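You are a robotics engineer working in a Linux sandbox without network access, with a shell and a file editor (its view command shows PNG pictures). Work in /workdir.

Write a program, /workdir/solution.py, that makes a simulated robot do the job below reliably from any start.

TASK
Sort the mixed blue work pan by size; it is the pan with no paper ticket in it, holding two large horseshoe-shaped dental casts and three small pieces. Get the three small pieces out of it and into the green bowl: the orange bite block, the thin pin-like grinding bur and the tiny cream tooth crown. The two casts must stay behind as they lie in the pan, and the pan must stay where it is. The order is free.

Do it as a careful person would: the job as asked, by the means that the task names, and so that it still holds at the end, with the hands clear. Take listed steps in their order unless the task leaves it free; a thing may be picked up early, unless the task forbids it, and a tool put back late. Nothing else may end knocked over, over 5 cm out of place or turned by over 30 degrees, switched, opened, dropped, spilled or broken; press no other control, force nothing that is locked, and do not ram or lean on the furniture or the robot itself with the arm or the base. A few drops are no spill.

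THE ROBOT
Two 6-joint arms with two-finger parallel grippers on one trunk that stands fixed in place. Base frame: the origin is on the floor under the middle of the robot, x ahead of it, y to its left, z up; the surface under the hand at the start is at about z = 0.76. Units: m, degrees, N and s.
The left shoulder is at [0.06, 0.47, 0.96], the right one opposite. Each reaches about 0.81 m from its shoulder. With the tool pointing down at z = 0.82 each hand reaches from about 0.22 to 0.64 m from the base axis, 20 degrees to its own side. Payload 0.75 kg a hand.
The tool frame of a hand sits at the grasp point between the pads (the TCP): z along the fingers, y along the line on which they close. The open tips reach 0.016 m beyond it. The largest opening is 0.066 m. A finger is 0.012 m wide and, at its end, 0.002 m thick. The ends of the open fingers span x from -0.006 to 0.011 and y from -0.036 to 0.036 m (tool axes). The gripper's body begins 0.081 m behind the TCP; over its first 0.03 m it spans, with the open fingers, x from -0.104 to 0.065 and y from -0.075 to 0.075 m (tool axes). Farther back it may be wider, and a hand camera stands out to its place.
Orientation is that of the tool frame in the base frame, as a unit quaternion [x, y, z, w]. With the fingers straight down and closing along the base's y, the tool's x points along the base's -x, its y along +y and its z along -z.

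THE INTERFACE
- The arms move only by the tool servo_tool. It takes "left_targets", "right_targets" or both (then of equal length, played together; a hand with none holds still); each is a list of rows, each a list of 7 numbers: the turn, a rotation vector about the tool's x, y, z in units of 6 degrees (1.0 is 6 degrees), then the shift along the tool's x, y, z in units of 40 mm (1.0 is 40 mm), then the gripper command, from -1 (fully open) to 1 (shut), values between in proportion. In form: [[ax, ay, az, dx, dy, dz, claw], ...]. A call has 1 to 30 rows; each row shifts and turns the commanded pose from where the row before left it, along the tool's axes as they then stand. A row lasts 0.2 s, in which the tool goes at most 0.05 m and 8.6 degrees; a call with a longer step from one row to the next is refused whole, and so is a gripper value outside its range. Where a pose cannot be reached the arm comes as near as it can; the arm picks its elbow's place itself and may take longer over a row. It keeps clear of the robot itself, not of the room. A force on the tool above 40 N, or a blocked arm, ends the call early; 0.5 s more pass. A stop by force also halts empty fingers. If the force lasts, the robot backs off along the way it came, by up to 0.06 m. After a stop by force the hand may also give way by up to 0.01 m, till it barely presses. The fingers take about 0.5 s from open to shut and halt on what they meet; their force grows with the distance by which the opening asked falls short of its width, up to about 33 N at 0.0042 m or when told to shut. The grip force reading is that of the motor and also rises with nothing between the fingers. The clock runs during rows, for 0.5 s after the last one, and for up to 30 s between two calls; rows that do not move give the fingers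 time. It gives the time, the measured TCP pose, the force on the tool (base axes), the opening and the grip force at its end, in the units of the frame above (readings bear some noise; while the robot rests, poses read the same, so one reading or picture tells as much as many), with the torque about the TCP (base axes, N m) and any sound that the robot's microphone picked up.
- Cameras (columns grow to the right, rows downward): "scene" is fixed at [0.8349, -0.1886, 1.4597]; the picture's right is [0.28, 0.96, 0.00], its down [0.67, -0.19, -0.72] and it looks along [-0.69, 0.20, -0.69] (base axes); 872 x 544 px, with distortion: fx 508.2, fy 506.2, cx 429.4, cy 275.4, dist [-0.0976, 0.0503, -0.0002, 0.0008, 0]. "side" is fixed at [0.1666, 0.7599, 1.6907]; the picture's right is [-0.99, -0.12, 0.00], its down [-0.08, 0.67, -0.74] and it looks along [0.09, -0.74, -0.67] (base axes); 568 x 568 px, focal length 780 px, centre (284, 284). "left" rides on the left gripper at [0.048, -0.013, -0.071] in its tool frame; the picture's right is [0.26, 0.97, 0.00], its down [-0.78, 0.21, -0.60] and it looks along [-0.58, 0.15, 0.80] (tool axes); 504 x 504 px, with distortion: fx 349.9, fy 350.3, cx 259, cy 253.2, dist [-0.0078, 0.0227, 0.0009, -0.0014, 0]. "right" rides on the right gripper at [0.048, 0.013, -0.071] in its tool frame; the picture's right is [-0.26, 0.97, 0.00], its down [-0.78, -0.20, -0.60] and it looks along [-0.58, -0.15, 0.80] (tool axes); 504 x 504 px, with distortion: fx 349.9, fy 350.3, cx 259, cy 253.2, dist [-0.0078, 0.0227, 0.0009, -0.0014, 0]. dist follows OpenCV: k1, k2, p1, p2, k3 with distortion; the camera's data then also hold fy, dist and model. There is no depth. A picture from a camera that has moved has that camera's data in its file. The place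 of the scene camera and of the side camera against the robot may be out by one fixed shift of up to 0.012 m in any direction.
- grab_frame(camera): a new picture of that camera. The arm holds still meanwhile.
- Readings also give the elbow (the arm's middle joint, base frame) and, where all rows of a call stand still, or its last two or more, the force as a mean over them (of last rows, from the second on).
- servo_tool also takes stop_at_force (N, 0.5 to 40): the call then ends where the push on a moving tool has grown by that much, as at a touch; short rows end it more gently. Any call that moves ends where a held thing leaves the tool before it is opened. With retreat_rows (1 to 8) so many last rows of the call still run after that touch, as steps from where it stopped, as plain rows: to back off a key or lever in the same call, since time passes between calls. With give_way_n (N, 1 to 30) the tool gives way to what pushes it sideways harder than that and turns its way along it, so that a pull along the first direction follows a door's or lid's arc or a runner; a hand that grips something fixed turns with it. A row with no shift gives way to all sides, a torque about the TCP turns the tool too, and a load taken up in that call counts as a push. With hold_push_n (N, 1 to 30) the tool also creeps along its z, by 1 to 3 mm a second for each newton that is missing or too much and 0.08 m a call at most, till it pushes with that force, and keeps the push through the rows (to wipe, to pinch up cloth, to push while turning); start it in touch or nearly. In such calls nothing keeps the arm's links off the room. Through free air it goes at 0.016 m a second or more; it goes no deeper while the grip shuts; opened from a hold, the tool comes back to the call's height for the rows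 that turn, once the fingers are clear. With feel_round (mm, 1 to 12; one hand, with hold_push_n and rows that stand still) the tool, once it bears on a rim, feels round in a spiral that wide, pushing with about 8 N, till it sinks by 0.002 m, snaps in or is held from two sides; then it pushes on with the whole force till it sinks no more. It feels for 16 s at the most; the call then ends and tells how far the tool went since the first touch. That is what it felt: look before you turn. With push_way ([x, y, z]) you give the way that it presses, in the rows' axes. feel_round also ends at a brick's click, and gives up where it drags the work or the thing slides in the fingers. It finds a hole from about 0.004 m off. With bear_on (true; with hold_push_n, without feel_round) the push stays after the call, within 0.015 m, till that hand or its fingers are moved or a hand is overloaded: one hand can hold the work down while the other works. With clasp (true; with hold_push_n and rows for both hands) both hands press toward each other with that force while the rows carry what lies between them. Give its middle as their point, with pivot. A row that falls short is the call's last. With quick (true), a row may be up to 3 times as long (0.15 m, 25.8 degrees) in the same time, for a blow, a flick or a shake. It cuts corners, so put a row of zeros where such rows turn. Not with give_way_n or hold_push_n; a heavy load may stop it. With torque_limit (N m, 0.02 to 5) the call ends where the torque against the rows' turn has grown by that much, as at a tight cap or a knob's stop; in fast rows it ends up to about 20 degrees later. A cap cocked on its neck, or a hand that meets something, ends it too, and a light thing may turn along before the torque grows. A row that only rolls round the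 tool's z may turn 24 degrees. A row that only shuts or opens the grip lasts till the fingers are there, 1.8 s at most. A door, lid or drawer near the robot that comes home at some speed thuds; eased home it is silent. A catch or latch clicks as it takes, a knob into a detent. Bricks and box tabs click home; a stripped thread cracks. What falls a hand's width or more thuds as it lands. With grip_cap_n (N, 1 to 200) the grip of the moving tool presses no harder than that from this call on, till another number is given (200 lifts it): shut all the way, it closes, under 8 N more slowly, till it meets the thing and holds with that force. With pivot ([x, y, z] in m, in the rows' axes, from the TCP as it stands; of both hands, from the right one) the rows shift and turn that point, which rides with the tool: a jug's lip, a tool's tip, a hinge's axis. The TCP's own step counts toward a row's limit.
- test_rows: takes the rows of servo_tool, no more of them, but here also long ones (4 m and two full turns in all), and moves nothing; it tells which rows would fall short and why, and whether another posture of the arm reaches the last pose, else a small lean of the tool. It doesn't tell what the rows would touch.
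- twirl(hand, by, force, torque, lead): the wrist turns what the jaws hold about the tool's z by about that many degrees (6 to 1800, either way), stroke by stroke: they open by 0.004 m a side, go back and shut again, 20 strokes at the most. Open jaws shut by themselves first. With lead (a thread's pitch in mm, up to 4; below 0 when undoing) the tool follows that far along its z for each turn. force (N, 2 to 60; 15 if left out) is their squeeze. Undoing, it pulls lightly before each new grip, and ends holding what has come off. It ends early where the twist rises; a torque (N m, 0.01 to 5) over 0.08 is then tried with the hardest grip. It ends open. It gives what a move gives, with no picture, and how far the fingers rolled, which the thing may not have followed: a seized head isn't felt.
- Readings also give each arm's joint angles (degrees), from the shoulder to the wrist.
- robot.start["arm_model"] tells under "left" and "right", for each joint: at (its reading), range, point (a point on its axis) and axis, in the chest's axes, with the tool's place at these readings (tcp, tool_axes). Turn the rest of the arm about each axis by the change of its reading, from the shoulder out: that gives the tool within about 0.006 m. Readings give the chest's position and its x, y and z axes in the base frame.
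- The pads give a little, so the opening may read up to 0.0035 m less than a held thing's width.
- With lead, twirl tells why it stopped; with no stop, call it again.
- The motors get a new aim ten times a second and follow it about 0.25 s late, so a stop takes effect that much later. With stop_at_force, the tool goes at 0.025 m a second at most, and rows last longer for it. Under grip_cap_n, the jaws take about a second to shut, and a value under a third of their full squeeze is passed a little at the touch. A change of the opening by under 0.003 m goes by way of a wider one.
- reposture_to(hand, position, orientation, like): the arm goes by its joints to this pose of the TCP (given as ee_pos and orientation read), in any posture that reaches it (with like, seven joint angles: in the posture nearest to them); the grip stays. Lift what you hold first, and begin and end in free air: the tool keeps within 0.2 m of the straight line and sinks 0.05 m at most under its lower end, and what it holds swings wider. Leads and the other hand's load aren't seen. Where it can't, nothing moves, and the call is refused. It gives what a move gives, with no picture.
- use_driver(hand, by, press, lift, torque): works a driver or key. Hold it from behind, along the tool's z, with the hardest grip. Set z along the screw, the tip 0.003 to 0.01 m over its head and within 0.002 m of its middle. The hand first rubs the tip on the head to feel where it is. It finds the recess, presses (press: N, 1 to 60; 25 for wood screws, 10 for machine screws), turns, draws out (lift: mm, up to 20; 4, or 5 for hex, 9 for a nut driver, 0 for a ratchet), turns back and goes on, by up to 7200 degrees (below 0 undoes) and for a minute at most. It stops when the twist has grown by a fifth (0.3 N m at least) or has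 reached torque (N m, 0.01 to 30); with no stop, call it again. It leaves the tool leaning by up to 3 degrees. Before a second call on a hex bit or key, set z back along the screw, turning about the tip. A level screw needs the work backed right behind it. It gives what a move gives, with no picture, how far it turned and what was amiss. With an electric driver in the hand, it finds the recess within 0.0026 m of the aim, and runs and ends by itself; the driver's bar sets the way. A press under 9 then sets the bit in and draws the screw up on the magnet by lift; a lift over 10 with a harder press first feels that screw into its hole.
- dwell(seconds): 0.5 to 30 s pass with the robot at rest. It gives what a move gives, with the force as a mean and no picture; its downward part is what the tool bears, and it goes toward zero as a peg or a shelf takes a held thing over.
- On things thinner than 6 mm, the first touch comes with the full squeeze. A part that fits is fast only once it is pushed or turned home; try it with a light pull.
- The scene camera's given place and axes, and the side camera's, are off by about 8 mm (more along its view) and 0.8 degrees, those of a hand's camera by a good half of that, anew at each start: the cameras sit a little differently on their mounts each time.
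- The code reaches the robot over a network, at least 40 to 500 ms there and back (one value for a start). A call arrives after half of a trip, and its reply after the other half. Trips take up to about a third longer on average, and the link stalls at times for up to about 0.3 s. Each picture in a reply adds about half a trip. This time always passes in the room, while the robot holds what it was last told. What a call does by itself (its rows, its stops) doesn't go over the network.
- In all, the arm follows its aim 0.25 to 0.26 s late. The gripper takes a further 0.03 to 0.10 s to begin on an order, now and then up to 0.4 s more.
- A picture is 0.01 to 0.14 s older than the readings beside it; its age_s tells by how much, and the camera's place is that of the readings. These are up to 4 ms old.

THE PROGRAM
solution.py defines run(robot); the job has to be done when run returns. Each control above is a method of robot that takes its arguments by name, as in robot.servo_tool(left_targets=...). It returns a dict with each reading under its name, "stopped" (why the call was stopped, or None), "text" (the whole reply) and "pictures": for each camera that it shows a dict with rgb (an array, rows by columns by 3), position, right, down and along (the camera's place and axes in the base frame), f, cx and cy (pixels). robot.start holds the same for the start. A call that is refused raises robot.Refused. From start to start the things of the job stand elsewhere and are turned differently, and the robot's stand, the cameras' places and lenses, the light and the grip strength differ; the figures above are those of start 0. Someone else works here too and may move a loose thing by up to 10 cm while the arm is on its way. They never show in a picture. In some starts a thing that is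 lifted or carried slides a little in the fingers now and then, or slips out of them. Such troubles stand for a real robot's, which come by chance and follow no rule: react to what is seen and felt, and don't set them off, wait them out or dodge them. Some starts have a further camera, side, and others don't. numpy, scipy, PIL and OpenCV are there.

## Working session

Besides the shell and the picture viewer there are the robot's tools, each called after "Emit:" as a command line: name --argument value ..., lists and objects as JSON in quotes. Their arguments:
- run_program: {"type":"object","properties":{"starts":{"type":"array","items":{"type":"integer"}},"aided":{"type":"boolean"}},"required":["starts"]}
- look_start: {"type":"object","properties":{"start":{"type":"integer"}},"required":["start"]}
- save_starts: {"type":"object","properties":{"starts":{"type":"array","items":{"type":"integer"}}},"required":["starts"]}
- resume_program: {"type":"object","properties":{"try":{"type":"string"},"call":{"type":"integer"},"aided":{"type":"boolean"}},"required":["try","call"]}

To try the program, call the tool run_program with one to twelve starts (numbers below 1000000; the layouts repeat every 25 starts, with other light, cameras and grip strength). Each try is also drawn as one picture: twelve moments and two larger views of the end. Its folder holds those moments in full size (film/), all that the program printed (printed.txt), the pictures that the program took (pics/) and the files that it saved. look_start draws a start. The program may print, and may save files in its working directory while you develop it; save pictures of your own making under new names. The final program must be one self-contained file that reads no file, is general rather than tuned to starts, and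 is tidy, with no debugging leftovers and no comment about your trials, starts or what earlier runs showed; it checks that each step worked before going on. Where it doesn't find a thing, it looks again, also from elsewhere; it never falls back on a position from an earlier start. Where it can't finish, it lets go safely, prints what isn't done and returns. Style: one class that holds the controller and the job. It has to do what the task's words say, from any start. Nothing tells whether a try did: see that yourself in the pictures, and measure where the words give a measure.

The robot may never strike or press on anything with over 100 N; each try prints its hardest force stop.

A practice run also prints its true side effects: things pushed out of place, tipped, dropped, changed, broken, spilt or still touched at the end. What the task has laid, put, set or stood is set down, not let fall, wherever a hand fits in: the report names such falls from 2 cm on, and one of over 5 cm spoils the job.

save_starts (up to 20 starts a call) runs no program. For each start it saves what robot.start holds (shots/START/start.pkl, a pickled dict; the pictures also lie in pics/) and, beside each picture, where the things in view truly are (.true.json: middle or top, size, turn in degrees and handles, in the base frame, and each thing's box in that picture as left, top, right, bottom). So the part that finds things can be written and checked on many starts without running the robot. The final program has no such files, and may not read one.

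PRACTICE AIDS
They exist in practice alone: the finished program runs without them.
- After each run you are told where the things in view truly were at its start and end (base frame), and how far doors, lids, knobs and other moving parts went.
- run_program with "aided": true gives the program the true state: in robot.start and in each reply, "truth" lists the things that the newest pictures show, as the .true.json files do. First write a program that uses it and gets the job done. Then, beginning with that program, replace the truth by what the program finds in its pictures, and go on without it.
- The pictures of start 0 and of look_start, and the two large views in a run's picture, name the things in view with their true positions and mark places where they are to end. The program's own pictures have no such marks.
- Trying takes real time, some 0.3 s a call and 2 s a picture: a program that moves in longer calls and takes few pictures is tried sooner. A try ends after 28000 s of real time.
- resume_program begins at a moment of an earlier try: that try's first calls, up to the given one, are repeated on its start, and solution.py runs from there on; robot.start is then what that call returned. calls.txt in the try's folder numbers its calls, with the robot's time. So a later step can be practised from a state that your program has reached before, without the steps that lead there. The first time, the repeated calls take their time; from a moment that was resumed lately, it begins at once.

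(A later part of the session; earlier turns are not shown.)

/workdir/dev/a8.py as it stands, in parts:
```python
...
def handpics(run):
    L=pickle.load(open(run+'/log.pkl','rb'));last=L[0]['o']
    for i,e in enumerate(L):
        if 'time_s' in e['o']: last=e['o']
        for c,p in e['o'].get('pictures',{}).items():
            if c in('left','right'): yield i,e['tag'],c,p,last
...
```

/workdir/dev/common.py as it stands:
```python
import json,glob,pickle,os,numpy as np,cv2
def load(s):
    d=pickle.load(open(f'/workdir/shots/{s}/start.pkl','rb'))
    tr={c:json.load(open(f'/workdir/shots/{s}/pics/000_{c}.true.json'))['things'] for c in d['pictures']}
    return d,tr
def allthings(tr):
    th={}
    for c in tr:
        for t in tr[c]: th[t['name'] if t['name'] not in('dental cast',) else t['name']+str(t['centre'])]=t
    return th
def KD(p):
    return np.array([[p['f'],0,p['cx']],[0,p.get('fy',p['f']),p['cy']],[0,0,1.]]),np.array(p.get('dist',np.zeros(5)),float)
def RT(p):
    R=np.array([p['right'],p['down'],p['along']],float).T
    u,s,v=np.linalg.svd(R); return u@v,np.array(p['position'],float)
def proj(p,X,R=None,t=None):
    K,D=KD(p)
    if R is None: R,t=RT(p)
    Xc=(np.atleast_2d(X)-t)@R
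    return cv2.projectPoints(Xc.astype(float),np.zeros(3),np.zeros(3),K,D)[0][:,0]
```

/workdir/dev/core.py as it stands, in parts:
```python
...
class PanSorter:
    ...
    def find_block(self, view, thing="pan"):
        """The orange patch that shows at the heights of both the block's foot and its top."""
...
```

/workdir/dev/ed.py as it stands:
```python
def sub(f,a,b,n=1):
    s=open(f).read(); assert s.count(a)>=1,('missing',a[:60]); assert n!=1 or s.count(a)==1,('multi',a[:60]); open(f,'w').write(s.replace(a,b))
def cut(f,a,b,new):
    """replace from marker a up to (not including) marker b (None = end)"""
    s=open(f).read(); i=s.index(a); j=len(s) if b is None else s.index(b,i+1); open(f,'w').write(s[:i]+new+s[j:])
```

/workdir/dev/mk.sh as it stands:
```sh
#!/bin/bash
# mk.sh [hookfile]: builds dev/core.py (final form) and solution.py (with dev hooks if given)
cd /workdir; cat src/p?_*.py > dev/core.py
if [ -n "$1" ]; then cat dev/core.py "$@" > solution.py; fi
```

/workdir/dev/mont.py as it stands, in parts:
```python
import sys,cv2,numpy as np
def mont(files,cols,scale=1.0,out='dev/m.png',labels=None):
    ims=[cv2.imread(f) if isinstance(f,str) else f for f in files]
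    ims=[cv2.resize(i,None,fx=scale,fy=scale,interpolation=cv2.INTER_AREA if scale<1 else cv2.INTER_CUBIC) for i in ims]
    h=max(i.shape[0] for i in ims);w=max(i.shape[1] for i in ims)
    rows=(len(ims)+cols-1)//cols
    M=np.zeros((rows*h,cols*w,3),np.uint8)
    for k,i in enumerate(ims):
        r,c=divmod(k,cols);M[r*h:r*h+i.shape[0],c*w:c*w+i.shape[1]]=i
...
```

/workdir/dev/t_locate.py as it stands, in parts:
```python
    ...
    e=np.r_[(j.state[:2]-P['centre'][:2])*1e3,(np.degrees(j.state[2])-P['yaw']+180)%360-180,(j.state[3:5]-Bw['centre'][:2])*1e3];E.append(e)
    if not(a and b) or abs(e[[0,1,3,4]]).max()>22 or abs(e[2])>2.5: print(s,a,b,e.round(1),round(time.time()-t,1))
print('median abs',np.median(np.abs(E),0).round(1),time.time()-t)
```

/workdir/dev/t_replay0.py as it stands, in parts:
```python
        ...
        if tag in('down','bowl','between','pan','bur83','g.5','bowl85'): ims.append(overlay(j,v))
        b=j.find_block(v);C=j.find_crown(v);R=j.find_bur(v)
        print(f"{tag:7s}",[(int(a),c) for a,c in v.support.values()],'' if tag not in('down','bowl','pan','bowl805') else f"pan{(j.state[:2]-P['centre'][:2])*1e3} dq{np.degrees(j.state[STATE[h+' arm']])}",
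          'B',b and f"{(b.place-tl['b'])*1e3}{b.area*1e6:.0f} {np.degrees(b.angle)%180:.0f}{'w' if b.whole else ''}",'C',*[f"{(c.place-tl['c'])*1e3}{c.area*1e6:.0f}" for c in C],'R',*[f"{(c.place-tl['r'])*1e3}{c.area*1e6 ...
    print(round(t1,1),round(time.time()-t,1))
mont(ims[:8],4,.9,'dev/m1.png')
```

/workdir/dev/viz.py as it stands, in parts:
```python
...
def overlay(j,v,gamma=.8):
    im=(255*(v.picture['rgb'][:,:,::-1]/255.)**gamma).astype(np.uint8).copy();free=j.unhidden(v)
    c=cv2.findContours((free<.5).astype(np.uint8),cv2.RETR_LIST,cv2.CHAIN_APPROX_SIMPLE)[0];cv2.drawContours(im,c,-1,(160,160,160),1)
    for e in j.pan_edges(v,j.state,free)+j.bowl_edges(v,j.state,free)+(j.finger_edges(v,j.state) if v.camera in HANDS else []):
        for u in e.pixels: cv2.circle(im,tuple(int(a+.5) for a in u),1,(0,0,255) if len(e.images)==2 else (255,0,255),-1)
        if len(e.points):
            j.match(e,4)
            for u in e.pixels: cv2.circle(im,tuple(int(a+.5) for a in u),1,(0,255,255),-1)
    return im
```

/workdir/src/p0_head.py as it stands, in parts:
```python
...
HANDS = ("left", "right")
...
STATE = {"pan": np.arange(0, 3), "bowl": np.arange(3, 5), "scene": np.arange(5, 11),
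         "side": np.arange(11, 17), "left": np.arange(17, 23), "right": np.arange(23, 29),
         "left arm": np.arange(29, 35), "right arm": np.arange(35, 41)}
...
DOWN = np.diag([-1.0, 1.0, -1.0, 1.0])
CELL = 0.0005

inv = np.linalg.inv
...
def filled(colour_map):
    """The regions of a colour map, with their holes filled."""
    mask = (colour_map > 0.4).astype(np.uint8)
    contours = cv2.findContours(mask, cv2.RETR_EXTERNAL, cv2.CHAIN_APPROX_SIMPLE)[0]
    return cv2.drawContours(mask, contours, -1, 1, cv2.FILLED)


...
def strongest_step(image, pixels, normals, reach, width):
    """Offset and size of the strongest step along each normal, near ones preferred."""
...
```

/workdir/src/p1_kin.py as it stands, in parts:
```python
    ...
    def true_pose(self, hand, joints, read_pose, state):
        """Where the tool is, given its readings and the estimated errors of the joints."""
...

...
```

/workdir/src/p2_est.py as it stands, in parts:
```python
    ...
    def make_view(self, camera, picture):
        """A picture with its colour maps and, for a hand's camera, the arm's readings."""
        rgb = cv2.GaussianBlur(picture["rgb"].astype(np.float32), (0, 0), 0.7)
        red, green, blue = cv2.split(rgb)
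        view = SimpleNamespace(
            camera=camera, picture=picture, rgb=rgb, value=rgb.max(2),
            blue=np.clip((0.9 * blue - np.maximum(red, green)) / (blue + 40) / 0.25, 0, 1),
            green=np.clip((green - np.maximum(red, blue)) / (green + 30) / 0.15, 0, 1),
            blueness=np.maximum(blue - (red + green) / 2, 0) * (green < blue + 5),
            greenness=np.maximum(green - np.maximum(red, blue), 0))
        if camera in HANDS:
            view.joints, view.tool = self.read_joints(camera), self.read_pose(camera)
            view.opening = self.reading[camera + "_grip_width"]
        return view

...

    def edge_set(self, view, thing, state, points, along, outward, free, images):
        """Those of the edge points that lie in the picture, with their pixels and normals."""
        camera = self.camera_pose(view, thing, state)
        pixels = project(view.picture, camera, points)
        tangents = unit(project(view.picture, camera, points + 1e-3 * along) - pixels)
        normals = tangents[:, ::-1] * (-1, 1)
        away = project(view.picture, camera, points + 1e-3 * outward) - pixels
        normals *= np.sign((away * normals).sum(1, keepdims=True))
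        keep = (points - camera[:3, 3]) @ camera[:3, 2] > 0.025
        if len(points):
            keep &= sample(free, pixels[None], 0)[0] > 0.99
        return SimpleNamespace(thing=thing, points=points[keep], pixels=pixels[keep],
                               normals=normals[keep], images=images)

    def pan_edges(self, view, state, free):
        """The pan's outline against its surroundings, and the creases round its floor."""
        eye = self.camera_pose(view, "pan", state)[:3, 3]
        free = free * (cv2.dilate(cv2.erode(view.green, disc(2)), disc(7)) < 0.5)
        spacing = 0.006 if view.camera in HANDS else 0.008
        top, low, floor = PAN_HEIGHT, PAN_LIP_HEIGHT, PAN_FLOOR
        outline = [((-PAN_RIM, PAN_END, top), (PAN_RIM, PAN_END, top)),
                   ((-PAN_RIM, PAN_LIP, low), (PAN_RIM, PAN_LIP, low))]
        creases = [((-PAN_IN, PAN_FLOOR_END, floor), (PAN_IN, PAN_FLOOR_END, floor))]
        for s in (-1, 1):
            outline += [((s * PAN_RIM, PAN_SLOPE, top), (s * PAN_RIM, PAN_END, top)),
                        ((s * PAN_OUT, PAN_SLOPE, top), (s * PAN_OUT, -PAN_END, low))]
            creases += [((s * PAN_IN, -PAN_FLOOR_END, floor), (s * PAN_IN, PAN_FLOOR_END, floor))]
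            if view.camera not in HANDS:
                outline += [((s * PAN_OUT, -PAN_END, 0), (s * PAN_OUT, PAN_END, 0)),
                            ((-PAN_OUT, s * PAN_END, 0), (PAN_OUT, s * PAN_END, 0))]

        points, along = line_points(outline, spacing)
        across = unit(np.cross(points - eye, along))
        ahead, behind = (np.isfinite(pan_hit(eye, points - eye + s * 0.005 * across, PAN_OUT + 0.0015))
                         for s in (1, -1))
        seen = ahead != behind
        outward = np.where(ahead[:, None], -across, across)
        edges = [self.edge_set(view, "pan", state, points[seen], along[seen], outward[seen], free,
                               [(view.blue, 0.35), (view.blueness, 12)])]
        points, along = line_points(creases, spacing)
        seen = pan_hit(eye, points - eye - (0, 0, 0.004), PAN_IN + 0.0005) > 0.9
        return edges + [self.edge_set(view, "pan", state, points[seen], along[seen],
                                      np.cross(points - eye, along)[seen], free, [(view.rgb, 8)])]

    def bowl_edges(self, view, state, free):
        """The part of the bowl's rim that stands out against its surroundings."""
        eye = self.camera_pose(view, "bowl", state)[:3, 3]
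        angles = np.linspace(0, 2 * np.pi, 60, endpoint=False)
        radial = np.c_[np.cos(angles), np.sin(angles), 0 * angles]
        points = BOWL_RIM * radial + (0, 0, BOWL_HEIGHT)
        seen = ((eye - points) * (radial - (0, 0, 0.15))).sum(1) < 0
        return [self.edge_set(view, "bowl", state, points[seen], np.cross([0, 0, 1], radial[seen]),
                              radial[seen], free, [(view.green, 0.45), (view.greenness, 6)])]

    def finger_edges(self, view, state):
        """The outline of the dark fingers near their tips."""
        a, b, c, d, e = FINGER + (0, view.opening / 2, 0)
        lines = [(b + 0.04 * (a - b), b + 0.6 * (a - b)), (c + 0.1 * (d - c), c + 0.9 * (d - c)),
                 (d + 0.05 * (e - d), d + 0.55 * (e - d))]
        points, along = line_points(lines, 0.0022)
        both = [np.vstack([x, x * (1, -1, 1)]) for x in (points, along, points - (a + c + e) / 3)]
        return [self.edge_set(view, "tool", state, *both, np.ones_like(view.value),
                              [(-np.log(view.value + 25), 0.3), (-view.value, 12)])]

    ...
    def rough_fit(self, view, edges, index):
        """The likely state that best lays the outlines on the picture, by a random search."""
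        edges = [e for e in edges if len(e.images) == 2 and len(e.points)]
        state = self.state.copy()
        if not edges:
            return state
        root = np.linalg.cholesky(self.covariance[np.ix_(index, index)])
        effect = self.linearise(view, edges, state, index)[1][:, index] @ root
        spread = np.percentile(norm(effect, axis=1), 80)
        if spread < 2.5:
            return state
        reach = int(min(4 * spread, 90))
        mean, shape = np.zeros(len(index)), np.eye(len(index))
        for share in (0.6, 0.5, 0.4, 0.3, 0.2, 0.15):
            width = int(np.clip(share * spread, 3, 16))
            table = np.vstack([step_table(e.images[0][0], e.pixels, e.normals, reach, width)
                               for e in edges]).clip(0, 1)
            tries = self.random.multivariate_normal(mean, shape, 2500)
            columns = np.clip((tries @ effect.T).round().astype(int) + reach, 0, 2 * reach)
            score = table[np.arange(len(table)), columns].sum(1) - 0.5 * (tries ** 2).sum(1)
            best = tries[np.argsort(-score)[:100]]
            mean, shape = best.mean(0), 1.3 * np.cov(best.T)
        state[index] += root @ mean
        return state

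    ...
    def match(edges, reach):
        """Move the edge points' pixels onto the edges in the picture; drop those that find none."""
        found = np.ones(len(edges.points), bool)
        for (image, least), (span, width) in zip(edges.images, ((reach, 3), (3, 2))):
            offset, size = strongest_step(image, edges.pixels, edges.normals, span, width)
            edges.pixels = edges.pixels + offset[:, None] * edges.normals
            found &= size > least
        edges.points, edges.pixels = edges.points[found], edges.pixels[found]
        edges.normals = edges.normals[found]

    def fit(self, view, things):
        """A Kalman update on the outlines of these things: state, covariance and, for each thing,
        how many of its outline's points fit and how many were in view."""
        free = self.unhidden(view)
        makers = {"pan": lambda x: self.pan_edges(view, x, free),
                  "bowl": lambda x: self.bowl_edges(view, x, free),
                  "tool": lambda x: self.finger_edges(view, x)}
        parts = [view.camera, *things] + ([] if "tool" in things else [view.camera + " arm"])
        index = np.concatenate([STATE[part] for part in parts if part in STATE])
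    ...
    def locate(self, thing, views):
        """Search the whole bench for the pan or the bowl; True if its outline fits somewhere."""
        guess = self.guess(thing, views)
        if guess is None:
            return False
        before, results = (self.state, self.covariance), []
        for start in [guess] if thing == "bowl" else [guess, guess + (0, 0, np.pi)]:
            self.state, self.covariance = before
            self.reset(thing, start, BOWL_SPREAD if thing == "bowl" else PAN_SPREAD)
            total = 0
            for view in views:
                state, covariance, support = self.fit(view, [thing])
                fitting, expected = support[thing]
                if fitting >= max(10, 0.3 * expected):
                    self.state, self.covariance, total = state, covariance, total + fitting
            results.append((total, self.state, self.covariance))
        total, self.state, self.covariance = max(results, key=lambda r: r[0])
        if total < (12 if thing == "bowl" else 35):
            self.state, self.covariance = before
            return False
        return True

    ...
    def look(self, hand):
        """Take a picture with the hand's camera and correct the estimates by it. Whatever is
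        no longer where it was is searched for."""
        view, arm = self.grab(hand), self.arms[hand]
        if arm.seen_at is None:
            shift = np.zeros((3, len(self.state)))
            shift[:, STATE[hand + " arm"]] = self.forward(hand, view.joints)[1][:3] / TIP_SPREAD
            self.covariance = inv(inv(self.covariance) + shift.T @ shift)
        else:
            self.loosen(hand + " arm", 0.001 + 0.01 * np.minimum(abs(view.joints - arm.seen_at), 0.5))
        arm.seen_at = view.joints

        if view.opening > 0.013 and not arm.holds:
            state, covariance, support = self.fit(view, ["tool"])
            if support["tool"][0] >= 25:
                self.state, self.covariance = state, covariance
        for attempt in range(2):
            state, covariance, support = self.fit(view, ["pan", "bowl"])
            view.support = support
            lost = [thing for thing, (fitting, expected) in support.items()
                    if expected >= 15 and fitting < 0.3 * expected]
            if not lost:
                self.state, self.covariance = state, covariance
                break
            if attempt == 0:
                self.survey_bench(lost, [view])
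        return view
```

View /workdir/dev/m1.png

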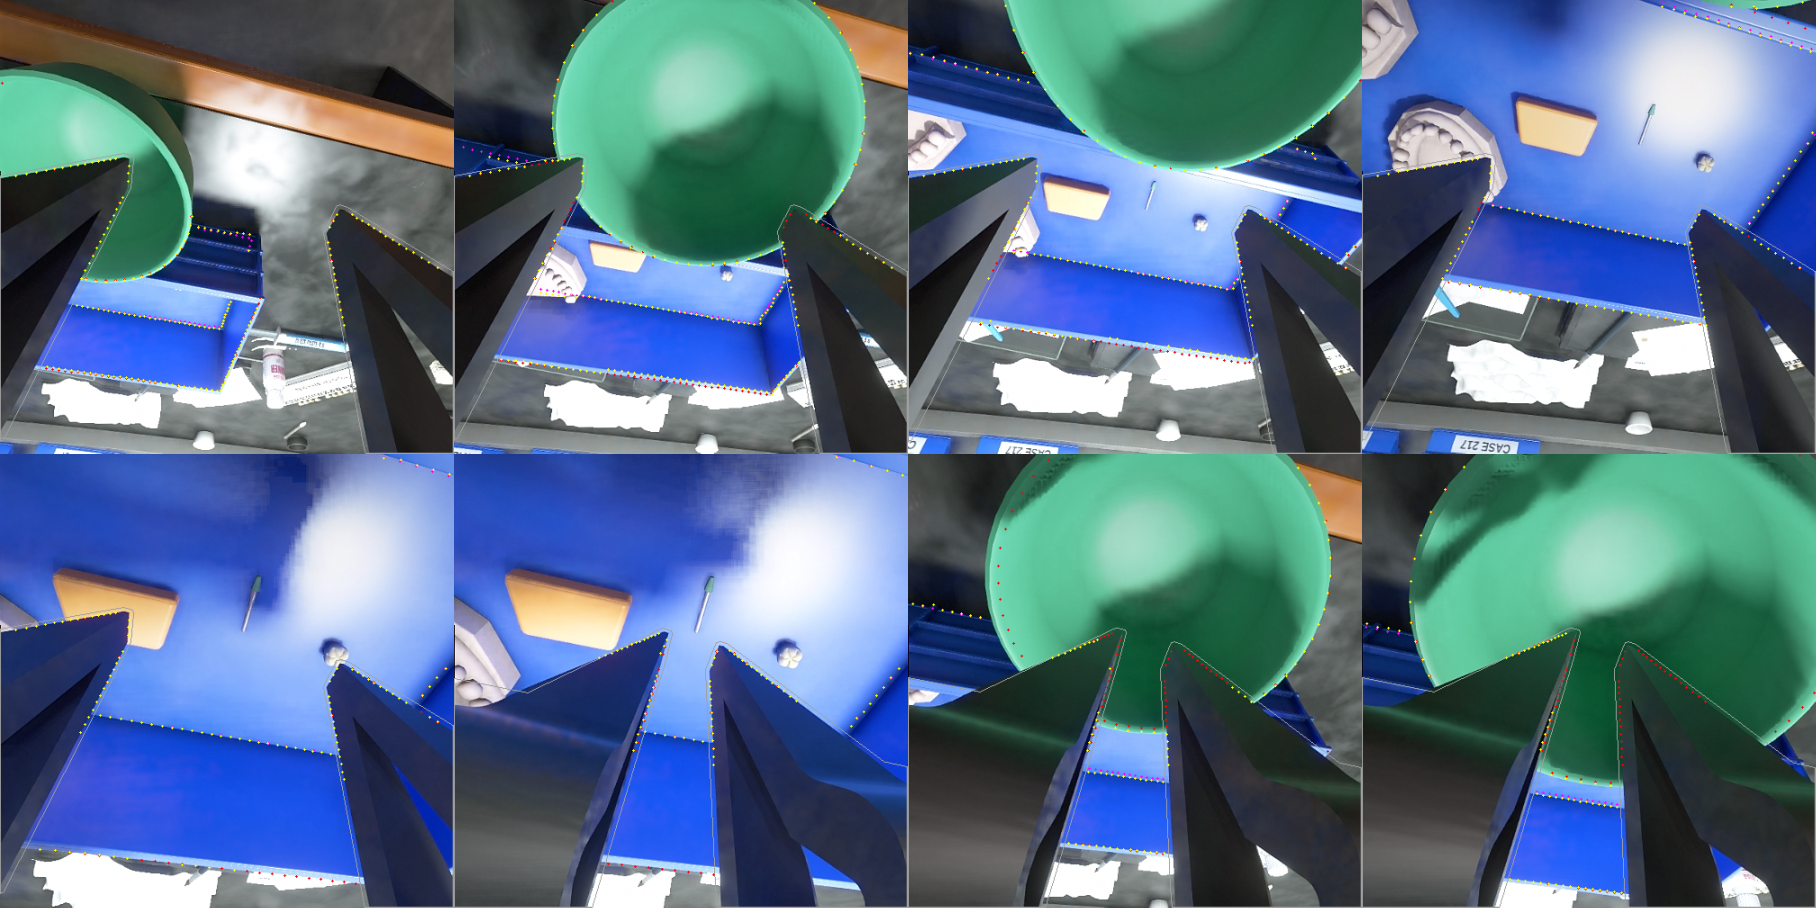

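```bash
cd /workdir; python - <<'E'
import sys; sys.path.insert(0,'dev')
from ed import *
f='src/p2_est.py'
cut(f,'            blue=np.clip((0.9','        if camera in HANDS:','''            blue=np.clip((0.92 * blue - (red + green) / 2 - 6) / (blue + 40) / 0.18, 0, 1) * (blue > green + 8),
            green=np.clip((green - np.maximum(red, blue) - 2) / (green + 30) / 0.14, 0, 1))
''')
sub(f,'''    def edge_set(self, view, thing, state, points, along, outward, free, images):
        """Those of the edge points that lie in the picture, with their pixels and normals."""''','''    def edge_set(self, view, thing, state, points, along, outward, free, image, least):
        """Those of the edge points that lie in the picture, with their pixels and normals.
        Across such an edge the image has a step of the least size or more."""''')
sub(f,'normals=normals[keep], images=images)','normals=normals[keep], image=image, least=least, outline=image.ndim == 2)')
sub(f,'[(view.blue, 0.35), (view.blueness, 12)]','view.blue, 0.4')
sub(f,'[(view.rgb, 8)]','view.rgb, 10')
sub(f,'[(view.green, 0.45), (view.greenness, 6)]','view.green, 0.4')
sub(f,'[(-np.log(view.value + 25), 0.3), (-view.value, 12)]','-np.log(view.value + 50), 0.2')
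sub(f,'len(e.images) == 2','e.outline',0)
sub(f,'e.images[0][0]','e.image')
cut(f,'        found = np.ones(len(edges.points)','    def fit(','''        offset, size = strongest_step(edges.image, edges.pixels, edges.normals, reach, 3)
        if edges.outline and edges.thing != "tool":
            offset -= BLEED
        found = size > edges.least
        edges.pixels = (edges.pixels + offset[:, None] * edges.normals)[found]
        edges.points, edges.normals = edges.points[found], edges.normals[found]

''')
sub('src/p0_head.py','CELL = 0.0005\n','CELL = 0.0005    # size of a pixel in the pictures that are laid flat\nBLEED = 0.8    # pixels by which a strong colour spreads beyond its edge\n')
sub(f,'0.001 + 0.01 * np.minimum(abs(view.joints - arm.seen_at), 0.5)','0.003 + 0.02 * np.minimum(abs(view.joints - arm.seen_at), 0.3)')
sub('dev/viz.py','len(e.images)==2','e.outline')
cut('dev/t_replay0.py','        b=j.find_block(v)','    print(round','''        q=v.joints;way=np.sign(np.round(np.degrees(q-ql),0)) if i>3 else 0*q;ql=q
        dq=j.state[STATE[h+' arm']];e=(j.true_pose(h,q,v.tool,j.state)[:3,3]-v.tool[:3,3])
        print(f"{tag:7s}",str([(int(a),c) for a,c in v.support.values()]).ljust(22),'dq',np.degrees(dq),''.join('-0+'[int(w)+1] for w in way),'tcp err rel pan',(e-np.r_[j.state[:2]-P['centre'][:2],0])*1e3,'bowl',(j.state[3:5]-j.state[:2]-T['green mixing bowl']['centre'][:2]+P['centre'][:2])*1e3)
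''')
E
dev/mk.sh; export OMP_NUM_THREADS=1; python dev/t_replay0.py runs/004_start2 > /tmp/o2 & python dev/t_replay0.py runs/004_start5 ; wait; cat /tmp/o2
```

```text
runs/004_start5
down    [(37, 57), (16, 16)]   dq [ 0.8 -0.1  0.1 -2.9 -0.6 -0.6] 000000 tcp err rel pan [-0.1 -7.4  0.6] bowl [-0.2  1.0]
bowl    [(33, 51), (35, 42)]   dq [ 0.4  0.4 -0.2 -2.3 -1.4 -0.9] 0+-0+0 tcp err rel pan [-0.2 -7.1 -2.0] bowl [ 0.4  0.7]
between [(14, 40), (20, 26)]   dq [ 0.4  0.4 -0.5 -2.3 -1.6 -1.1] -+-0+- tcp err rel pan [-1.2 -6.6 -1.5] bowl [-0.1  0.7]
pan     [(27, 31), (4, 4)]     dq [ 0.5  0.4 -0.5 -2.3 -1.7 -1.1] -+-0+- tcp err rel pan [-1.6 -6.7 -1.2] bowl [-0.1  0.8]
bur86   [(18, 26), (0, 0)]     dq [ 0.5  0.4 -0.6 -2.3 -1.7 -1.1] --+0-- tcp err rel pan [-0.5 -6.5 -1.4] bowl [-0.0  0.7]
bur83   [(18, 25), (0, 0)]     dq [ 0.5  0.5 -0.6 -2.2 -1.8 -1.2] 00+0-0 tcp err rel pan [-0.8 -6.7 -1.3] bowl [-0.0  0.8]
shut    [(0, 3), (0, 0)]       dq [ 0.5  0.5 -0.6 -2.2 -1.8 -1.2] 000000 tcp err rel pan [-0.7 -6.8 -1.3] bowl [-0.0  0.8]
g.5     [(6, 8), (0, 0)]       dq [ 0.5  0.5 -0.6 -2.3 -1.7 -1.1] 000000 tcp err rel pan [-0.8 -6.7 -1.5] bowl [-0.0  0.8]
bur805  [(8, 11), (0, 0)]      dq [ 0.5  0.4 -0.6 -2.2 -1.7 -1.2] 0++0-0 tcp err rel pan [-1.7 -7.4 -0.5] bowl [-0.0  0.9]
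bur785  [(0, 0), (0, 0)]       dq [ 0.6  0.4 -0.6 -2.2 -1.7 -1.2] 0+00-0 tcp err rel pan [-1.8 -7.5 -0.6] bowl [-0.0  0.9]
bur776  [(0, 0), (0, 0)]       dq [ 0.6  0.4 -0.6 -2.2 -1.7 -1.2] 00+0-0 tcp err rel pan [-1.8 -7.5 -0.6] bowl [-0.0  0.9]
up85    [(12, 14), (0, 0)]     dq [ 0.5  0.4 -0.6 -2.3 -1.7 -1.2] 0--0+0 tcp err rel pan [-0.8 -6.5 -1.0] bowl [ 0.0  0.9]
cr84    [(9, 13), (0, 0)]      dq [ 0.6 -0.0 -0.3 -2.2 -1.6 -1.3] --+0-- tcp err rel pan [-2.0 -7.8  2.1] bowl [ 0.1  0.9]
cr80    [(6, 8), (0, 0)]       dq [ 0.5  0.2 -0.4 -2.3 -1.4 -1.3] 00+0-0 tcp err rel pan [-2.0 -6.6  0.4] bowl [ 0.1  0.9]
cr785   [(0, 0), (0, 0)]       dq [ 0.5  0.2 -0.4 -2.3 -1.4 -1.3] 0+00-0 tcp err rel pan [-2.0 -6.7  0.3] bowl [ 0.1  0.9]
bowl    [(13, 16), (29, 33)]   dq [ 0.4  0.1  0.3 -2.5 -2.1 -0.8] +-+0++ tcp err rel pan [-0.9 -6.0 -2.1] bowl [ 0.1  0.9]
bowl85  [(8, 16), (18, 19)]    dq [ 0.4 -0.0  0.4 -2.4 -2.3 -0.5] 0++0-0 tcp err rel pan [-1.2 -6.3 -1.9] bowl [ 0.1  0.9]
bowl805 [(0, 0), (2, 3)]       dq [ 0.4  0.0  0.5 -2.4 -2.3 -0.5] 0++0-0 tcp err rel pan [-1.8 -6.2 -2.0] bowl [ 0.1  0.9]
0.3 0.3
runs/004_start2
down    [(36, 46), (0, 0)]     dq [ 2.0  0.5 -0.1 -5.9 -1.1  0.3] 000000 tcp err rel pan [ 0.9 -5.8 -1.1] bowl [-2.8  0.8]
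bowl    [(48, 51), (31, 33)]   dq [ 1.3  0.6  0.1 -6.6 -0.0  0.1] ++--++ tcp err rel pan [ 4.8 -2.6 -3.4] bowl [-2.9  1.6]
between [(30, 38), (17, 21)]   dq [ 1.7  0.5  0.2 -6.6 -0.1  0.3] -+-00- tcp err rel pan [ 3.3 -2.5 -2.6] bowl [-2.7  1.1]
pan     [(27, 28), (0, 0)]     dq [ 1.8  0.3  0.1 -6.6  0.1  0.1] -+00-- tcp err rel pan [ 1.7 -2.4 -1.5] bowl [-2.6  1.0]
bur86   [(21, 27), (0, 0)]     dq [ 1.7  0.2  0.1 -6.7  0.2  0.1] 0+-0-0 tcp err rel pan [ 1.0 -1.6 -0.7] bowl [-2.6  1.0]
bur83   [(20, 26), (0, 0)]     dq [ 1.8  0.1  0.1 -6.7  0.3  0.1] 0++0-0 tcp err rel pan [ 0.2 -0.7 -0.3] bowl [-2.5  1.1]
shut    [(0, 3), (0, 0)]       dq [ 1.8  0.2  0.1 -6.7  0.3  0.1] 000000 tcp err rel pan [-0.2 -0.6 -0.7] bowl [-2.5  1.1]
g.5     [(8, 8), (0, 0)]       dq [ 1.7  0.2  0.1 -6.7  0.3 -0.0] 000000 tcp err rel pan [ 0.0 -1.3 -0.8] bowl [-2.5  1.1]
bur805  [(11, 15), (0, 0)]     dq [ 1.6  0.1  0.1 -6.8  0.5 -0.0] 0++0-0 tcp err rel pan [-0.6 -1.2 -0.5] bowl [-2.5  1.2]
bur785  [(0, 0), (0, 0)]       dq [ 1.6  0.1  0.1 -6.8  0.4 -0.0] 0++0-0 tcp err rel pan [-1.2 -0.5 -0.6] bowl [-2.5  1.2]
bur776  [(0, 0), (0, 0)]       dq [ 1.6  0.1  0.1 -6.8  0.4 -0.0] 0+00-0 tcp err rel pan [-1.3 -0.3 -0.6] bowl [-2.5  1.2]
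up85    [(14, 15), (0, 0)]     dq [ 1.6  0.1  0.2 -6.7  0.6 -0.0] 0--0+0 tcp err rel pan [-0.3 -3.3 -0.7] bowl [-2.5  1.2]
cr84    [(13, 13), (0, 0)]     dq [ 1.8  0.1 -0.1 -6.7  0.5  0.1] 0+-0+0 tcp err rel pan [ 0.6 -0.6  0.3] bowl [-2.4  1.2]
cr80    [(8, 13), (0, 0)]      dq [ 1.8  0.2 -0.1 -6.7  0.7  0.1] 0++0-0 tcp err rel pan [ 0.1  0.0 -0.1] bowl [-2.3  1.3]
cr785   [(0, 0), (0, 0)]       dq [ 1.8  0.2 -0.1 -6.7  0.7  0.1] 0+00-0 tcp err rel pan [-0.2  0.4 -0.1] bowl [-2.3  1.3]
bb85    [(22, 24), (0, 0)]     dq [ 1.7  0.3 -0.0 -6.5  0.7  0.2] --+0-- tcp err rel pan [ 0.4 -2.6 -0.5] bowl [-2.3  1.3]
bb85r   [(31, 34), (0, 0)]     dq [ 1.6  0.4 -0.3 -6.4  0.8  0.3] 00000+ tcp err rel pan [ 1.4 -2.3 -0.5] bowl [-2.3  1.3]
bb81r   [(33, 35), (0, 0)]     dq [ 1.6  0.4 -0.3 -6.4  0.8  0.1] 0++0-0 tcp err rel pan [ 0.8 -1.1 -0.8] bowl [-2.2  1.3]
bowl    [(15, 16), (23, 25)]   dq [ 1.7  0.5 -0.0 -6.4  0.6 -0.3] +--0+- tcp err rel pan [ 4.9 -1.8 -2.3] bowl [-2.2  1.4]
bowl85  [(16, 17), (9, 9)]     dq [ 1.7  0.2  0.2 -6.4  0.6 -0.3] 0++0-0 tcp err rel pan [ 3.2 -1.4 -0.9] bowl [-2.2  1.4]
bowl805 [(0, 0), (6, 6)]       dq [ 1.7  0.2  0.2 -6.3  0.7 -0.3] 0++0-0 tcp err rel pan [ 1.3 -0.8 -1.6] bowl [-2.2  1.4]
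0.3 0.3
```

```bash
cd /workdir; cat > dev/t1.py <<'E'
import sys,pickle; sys.path.insert(0,'dev')
from a8 import handpics
import numpy as np
for run,tg,col,r0,r1 in(('runs/004_start5','between',250,372,400),('runs/004_start2','bur86',250,400,450)):
  for i,tag,h,p,o in handpics(run):
    if tag==tg: print(run,' '.join(','.join(map(str,p['rgb'][r,col])) for r in range(r0,r1)))
E
python dev/t1.py; python - <<'E'
import cv2
im=cv2.imread('/workdir/dev/m1.png'); cv2.imwrite('/workdir/dev/m2.png',cv2.resize(im[230:430,500:1340],None,fx=2,fy=2,interpolation=cv2.INTER_CUBIC))
E
```

```text
runs/004_start5 26,75,249 27,76,250 27,76,249 27,75,249 28,76,250 28,76,244 20,68,214 110,160,255 159,210,255 167,218,255 154,205,253 153,201,253 160,200,253 95,119,164 73,85,116 62,69,91 67,73,92 52,58,77 43,51,69 52,63,80 62,77,94 68,85,103 74,93,111 79,100,118 87,109,126 99,119,134 120,137,148 110,123,131
runs/004_start2 192,191,187 235,233,228 245,242,237 242,239,234 236,233,227 235,231,227 240,237,233 245,243,238 248,246,242 249,247,242 251,249,244 250,247,243 248,245,241 246,242,237 238,235,229 230,228,221 229,227,220 232,230,223 235,233,227 235,233,227 237,234,228 234,231,225 230,228,222 229,227,221 234,231,226 240,237,232 243,240,235 240,238,232 235,233,226 230,227,221 230,227,220 232,229,223 233,230,223 234,232,225 233,231,224 236,233,228 233,230,225 231,228,222 232,229,222 233,230,223 235,233,226 237,235,228 238,235,229 241,237,232 243,239,235 245,241,236 244,240,235 241,237,232 237,233,229 235,232,227
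```

View /workdir/dev/m2.png

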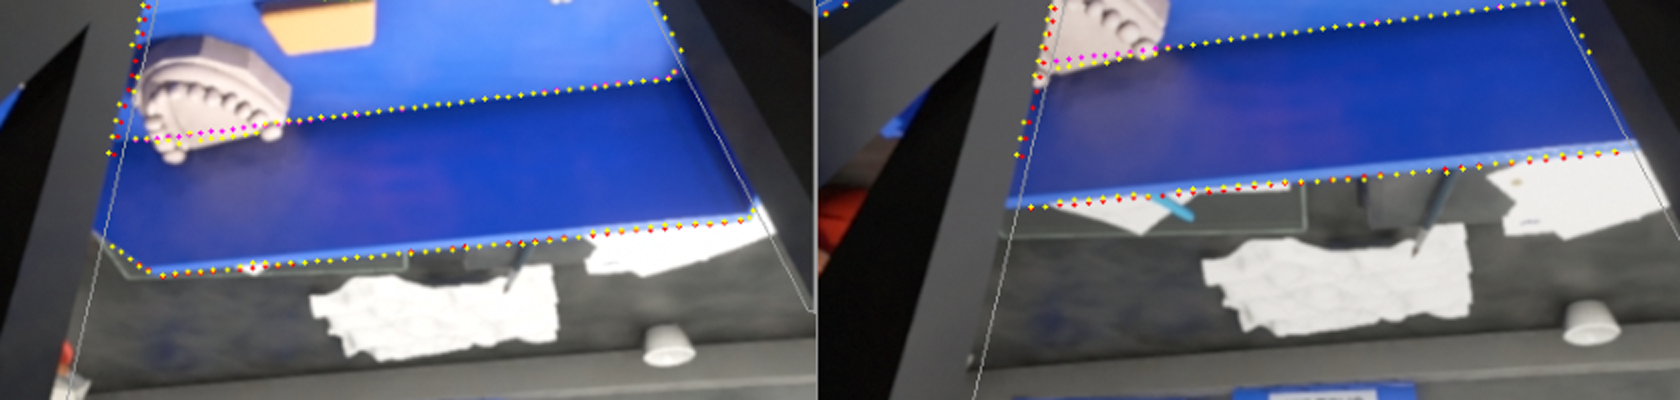

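```bash
cd /workdir; python - <<'E'
import sys; sys.path.insert(0,'dev')
from ed import *
f='src/p2_est.py'
sub(f,'np.clip((0.92 * blue - (red + green) / 2 - 6) / (blue + 40) / 0.18, 0, 1) * (blue > green + 8)','np.clip((0.96 * blue - (red + green) / 2 - 8) / (45 + 0.08 * blue), 0, 1) * (blue > green)')
sub(f,'view.blue, 0.4','view.blue, 0.3')
sub('src/p0_head.py','colour_map > 0.4','colour_map > 0.35')
E
dev/mk.sh; export OMP_NUM_THREADS=1; (python dev/t_locate.py scene; python dev/t_replay0.py runs/004_start2 | cut -c1-30 | paste - - - - ) > /tmp/o2 & python dev/t_replay0.py runs/004_start5 | cut -c1-120; python dev/t_locate.py scene,side; wait; cat /tmp/o2
```

```text
runs/004_start5
down    [(51, 57), (16, 16)]   dq [ 1.0 -0.3  0.3 -2.8 -0.8 -0.1] 000000 tcp err rel pan [-3.3 -7.7  1.4] bowl [-1.7  0.
bowl    [(36, 52), (36, 42)]   dq [ 0.5  0.2  0.1 -2.5 -2.0 -0.9] 0+-0+0 tcp err rel pan [-3.0 -6.4 -2.0] bowl [-1.7  0.
between [(18, 41), (22, 26)]   dq [ 0.4  0.4 -0.2 -2.5 -2.1 -0.8] -+-0+- tcp err rel pan [-2.3 -6.0 -2.3] bowl [-1.5  0.
pan     [(28, 32), (4, 4)]     dq [ 0.5  0.2 -0.2 -2.4 -2.1 -0.8] -+-0+- tcp err rel pan [-3.5 -6.6 -0.5] bowl [-1.6  0.
bur86   [(26, 26), (0, 0)]     dq [ 0.5  0.3 -0.4 -2.5 -2.1 -0.8] --+0-- tcp err rel pan [-2.2 -6.5 -1.2] bowl [-1.6  0.
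bur83   [(23, 25), (0, 0)]     dq [ 0.5  0.4 -0.4 -2.5 -2.2 -0.9] 00+0-0 tcp err rel pan [-2.2 -6.5 -1.4] bowl [-1.6  0.
shut    [(0, 3), (0, 0)]       dq [ 0.4  0.4 -0.5 -2.5 -2.2 -0.9] 000000 tcp err rel pan [-1.7 -6.6 -1.3] bowl [-1.6  0.
g.5     [(7, 8), (0, 0)]       dq [ 0.4  0.4 -0.4 -2.5 -2.2 -0.9] 000000 tcp err rel pan [-1.7 -6.3 -1.9] bowl [-1.5  0.
bur805  [(8, 11), (0, 0)]      dq [ 0.5  0.4 -0.5 -2.5 -2.2 -1.0] 0++0-0 tcp err rel pan [-2.2 -6.8 -1.1] bowl [-1.5  0.
bur785  [(0, 0), (0, 0)]       dq [ 0.5  0.4 -0.5 -2.5 -2.2 -1.0] 0+00-0 tcp err rel pan [-2.3 -6.8 -1.2] bowl [-1.5  0.
bur776  [(0, 0), (0, 0)]       dq [ 0.5  0.4 -0.5 -2.5 -2.2 -1.0] 00+0-0 tcp err rel pan [-2.4 -6.9 -1.1] bowl [-1.5  0.
up85    [(12, 14), (0, 0)]     dq [ 0.4  0.4 -0.5 -2.5 -2.1 -1.0] 0--0+0 tcp err rel pan [-1.6 -6.0 -1.4] bowl [-1.5  0.
cr84    [(9, 13), (0, 0)]      dq [ 0.6 -0.0 -0.3 -2.5 -2.0 -1.0] --+0-- tcp err rel pan [-2.6 -7.3  1.6] bowl [-1.5  0.
cr80    [(6, 8), (0, 0)]       dq [ 0.5  0.2 -0.3 -2.4 -1.9 -1.0] 00+0-0 tcp err rel pan [-2.8 -6.6 -0.2] bowl [-1.5  0.
cr785   [(0, 0), (0, 0)]       dq [ 0.5  0.2 -0.3 -2.5 -1.9 -1.0] 0+00-0 tcp err rel pan [-2.9 -6.7 -0.2] bowl [-1.5  0.
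bowl    [(12, 15), (30, 33)]   dq [ 0.5  0.1  0.3 -2.7 -2.3 -0.3] +-+0++ tcp err rel pan [-2.6 -6.3 -2.1] bowl [-1.4  0.
bowl85  [(12, 16), (19, 19)]   dq [ 0.5  0.0  0.4 -2.6 -2.5 -0.2] 0++0-0 tcp err rel pan [-3.1 -6.5 -1.8] bowl [-1.5  0.
bowl805 [(0, 0), (2, 3)]       dq [ 0.5  0.1  0.4 -2.6 -2.5 -0.2] 0++0-0 tcp err rel pan [-3.7 -6.4 -2.1] bowl [-1.5  0.
0.2 0.2
7 True True [ 2.5 19.9  0.6 -3.  23.8] 1.4
16 True True [-18.3  11.7  -0.  -23.4  13.2] 1.4
17 True True [-20.6  18.2  -0.4 -25.2  21.5] 1.3
26 True True [-14.5  11.7 179.7 -23.9   7.6] 1.4
39 True True [-25.5   3.3   0.2 -33.4   2.1] 1.3
median abs [5.7 7.  0.3 9.2 7.5] 1.283041000366211
9 True True [-29.1   4.8  -0.1 -35.8   8. ] 0.8
14 True True [-14.6  34.7  -0.1 -21.4  35.1] 0.8
16 True True [-17.3   8.6   0.3 -23.4   9.8] 0.7
17 True True [-21.5  13.   -0.7 -26.5  17.6] 0.7
18 True True [-19.   -1.5   0.2 -26.7  -1.8] 0.8
20 True True [-22.3  15.5   0.1 -27.1  16.2] 0.8
21 True True [-17.6  -2.    0.2 -25.1   0.3] 0.7
27 True True [40.   2.2  1.1 28.2  6.1] 0.8
28 True True [-20.2  -2.8   0.2 -25.2  -0.6] 0.7
39 True True [-27.7  15.1   0.1 -35.9  14.1] 0.7
median abs [11.2  7.1  0.3 15.4  7.5] 0.7268805503845215
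runs/004_start2	down    [(37, 46), (0, 0)]    	bowl    [(51, 51), (29, 33)]  	between [(34, 39), (17, 21)]  
pan     [(27, 28), (0, 0)]    	bur86   [(23, 27), (0, 0)]    	bur83   [(25, 26), (0, 0)]    	shut    [(0, 3), (0, 0)]      
g.5     [(9, 9), (0, 0)]      	bur805  [(10, 15), (0, 0)]    	bur785  [(0, 0), (0, 0)]      	bur776  [(0, 0), (0, 0)]      
up85    [(15, 15), (0, 0)]    	cr84    [(13, 13), (0, 0)]    	cr80    [(8, 13), (0, 0)]     	cr785   [(0, 0), (0, 0)]      
bb85    [(23, 24), (0, 0)]    	bb85r   [(31, 34), (0, 0)]    	bb81r   [(33, 35), (0, 0)]    	bowl    [(15, 16), (24, 25)]  
bowl85  [(16, 17), (9, 10)]   	bowl805 [(0, 0), (7, 7)]      	0.3 0.3	
```

```bash
cd /workdir; python - <<'E'
import sys; sys.path.insert(0,'dev')
from ed import *
f='src/p2_est.py'
cut(f,'        view = SimpleNamespace(\n            camera=camera','        if camera in HANDS:','''        blueness = np.maximum(0.96 * blue - (red + green) / 2 - 8, 0) * (blue > green)
        greenness = np.maximum(green - np.maximum(red, blue) - 2, 0)
        view = SimpleNamespace(
            camera=camera, picture=picture, rgb=rgb, value=rgb.max(2),
            blueness=np.minimum(blueness, 90) if camera in HANDS else blueness, greenness=greenness,
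            blue=np.minimum(blueness / (45 + 0.08 * blue), 1),
            green=np.minimum(greenness / (green + 30) / 0.14, 1))
''')
sub(f,'view.blue, 0.3','view.blue, 0.3, view.blueness')
sub(f,'view.green, 0.4','view.green, 0.4, view.greenness')
sub(f,'-np.log(view.value + 50), 0.2','-np.log(view.value + 25), 0.3, -view.value')
sub(f,'free, image, least):','free, image, least, fine=None):')
sub(f,'Across such an edge the image has a step of the least size or more."""','Across such an edge the image has a step of the least size; the fine image places it."""')
sub(f,'outline=image.ndim == 2)','fine=fine,\n                               outline=fine is not None)')
sub(f,'''        if edges.outline and edges.thing != "tool":
            offset -= BLEED
''','''        if edges.outline:
            rough = edges.pixels + offset[:, None] * edges.normals
            offset += strongest_step(edges.fine, rough, edges.normals, 3, 2)[0]
''')
sub('src/p0_head.py','BLEED = 0.8    # pixels by which a strong colour spreads beyond its edge\n','')
sub(f,'        total, self.state, self.covariance = max(','        self.dbg=[r[0] for r in results] if thing=="pan" else self.dbg\n        total, self.state, self.covariance = max(')
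sub('dev/t_locate.py',"or abs(e[2])>2.5: print(s,","or abs(e[2])>2.5 or j.dbg[1]>.85*j.dbg[0]: print(s,np.array(j.dbg),")
E
dev/mk.sh; export OMP_NUM_THREADS=1; (python dev/t_locate.py scene ) > /tmp/o2 & python dev/t_replay0.py runs/004_start5 | cut -c1-30 | paste - - - -; python dev/t_locate.py scene,side; wait; cat /tmp/o2; python - <<'E'
import cv2
im=cv2.imread('/workdir/dev/m1.png'); cv2.imwrite('/workdir/dev/m2.png',cv2.resize(im[20:430,454:1360],None,fx=1.7,fy=1.7,interpolation=cv2.INTER_CUBIC))
E
```

```text
runs/004_start5	down    [(51, 57), (16, 16)]  	bowl    [(36, 52), (42, 43)]  	between [(20, 41), (25, 26)]  
pan     [(31, 31), (0, 3)]    	bur86   [(26, 26), (0, 0)]    	bur83   [(25, 25), (0, 0)]    	shut    [(0, 3), (0, 0)]      
g.5     [(7, 8), (0, 0)]      	bur805  [(9, 11), (0, 0)]     	bur785  [(0, 0), (0, 0)]      	bur776  [(0, 0), (0, 0)]      
up85    [(14, 14), (0, 0)]    	cr84    [(9, 13), (0, 0)]     	cr80    [(6, 8), (0, 0)]      	cr785   [(0, 0), (0, 0)]      
bowl    [(12, 15), (33, 33)]  	bowl85  [(11, 15), (19, 19)]  	bowl805 [(0, 0), (2, 3)]      	0.3 0.3
7 [196 183] True True [ 1.1 18.4  0.6 -2.  22. ] 1.3
17 [185 150] True True [-19.8  19.3  -0.4 -23.1  22.7] 1.5
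21 [112 168] True True [ -9.2   5.6   0.7 -10.7   7.2] 1.4
26 [172 183] True True [-11.5  13.3  -0.1 -12.7  12.9] 1.3
27 [124 179] True True [ 0.1  4.4  0.7 -2.9  4.6] 1.5
34 [181 164] True True [-5.3  6.2  0.2 -6.1  7.9] 1.6
39 [199 154] True True [-22.5   3.8   0.2 -26.9   3.6] 1.4
median abs [5.2 6.2 0.3 6.3 6.4] 1.381120204925537
6 [93 80] True True [-2.5  2.1 -0.3 -4.5  4.2] 0.8
9 [126  75] True True [-25.4   4.    0.1 -28.6   7.2] 0.8
14 [ 68 103] True True [-11.6  35.    0.2 -16.2  33.4] 0.9
15 [95 85] True True [ -9.1   4.6  -0.2 -11.6   6.7] 0.8
16 [105  76] True True [-18.7  10.5   0.3 -23.1  11.4] 0.8
17 [104  82] True True [-20.2  12.2  -0.7 -22.8  17.1] 0.8
18 [96 63] True True [-17.9  -2.5   0.3 -22.6  -0.8] 0.8
20 [103  80] True True [-19.7  15.2   0.  -23.2  16.7] 0.8
25 [117  89] True True [-3.9 17.  -1.3 -4.9 22.6] 0.8
27 [69 58] True True [40.6  3.3  1.1 29.7  5.7] 0.7
39 [102  68] True True [-26.5  16.6   0.3 -31.6  15.3] 0.7
median abs [ 9.7  7.2  0.3 11.6  7.9] 0.6889042854309082
```

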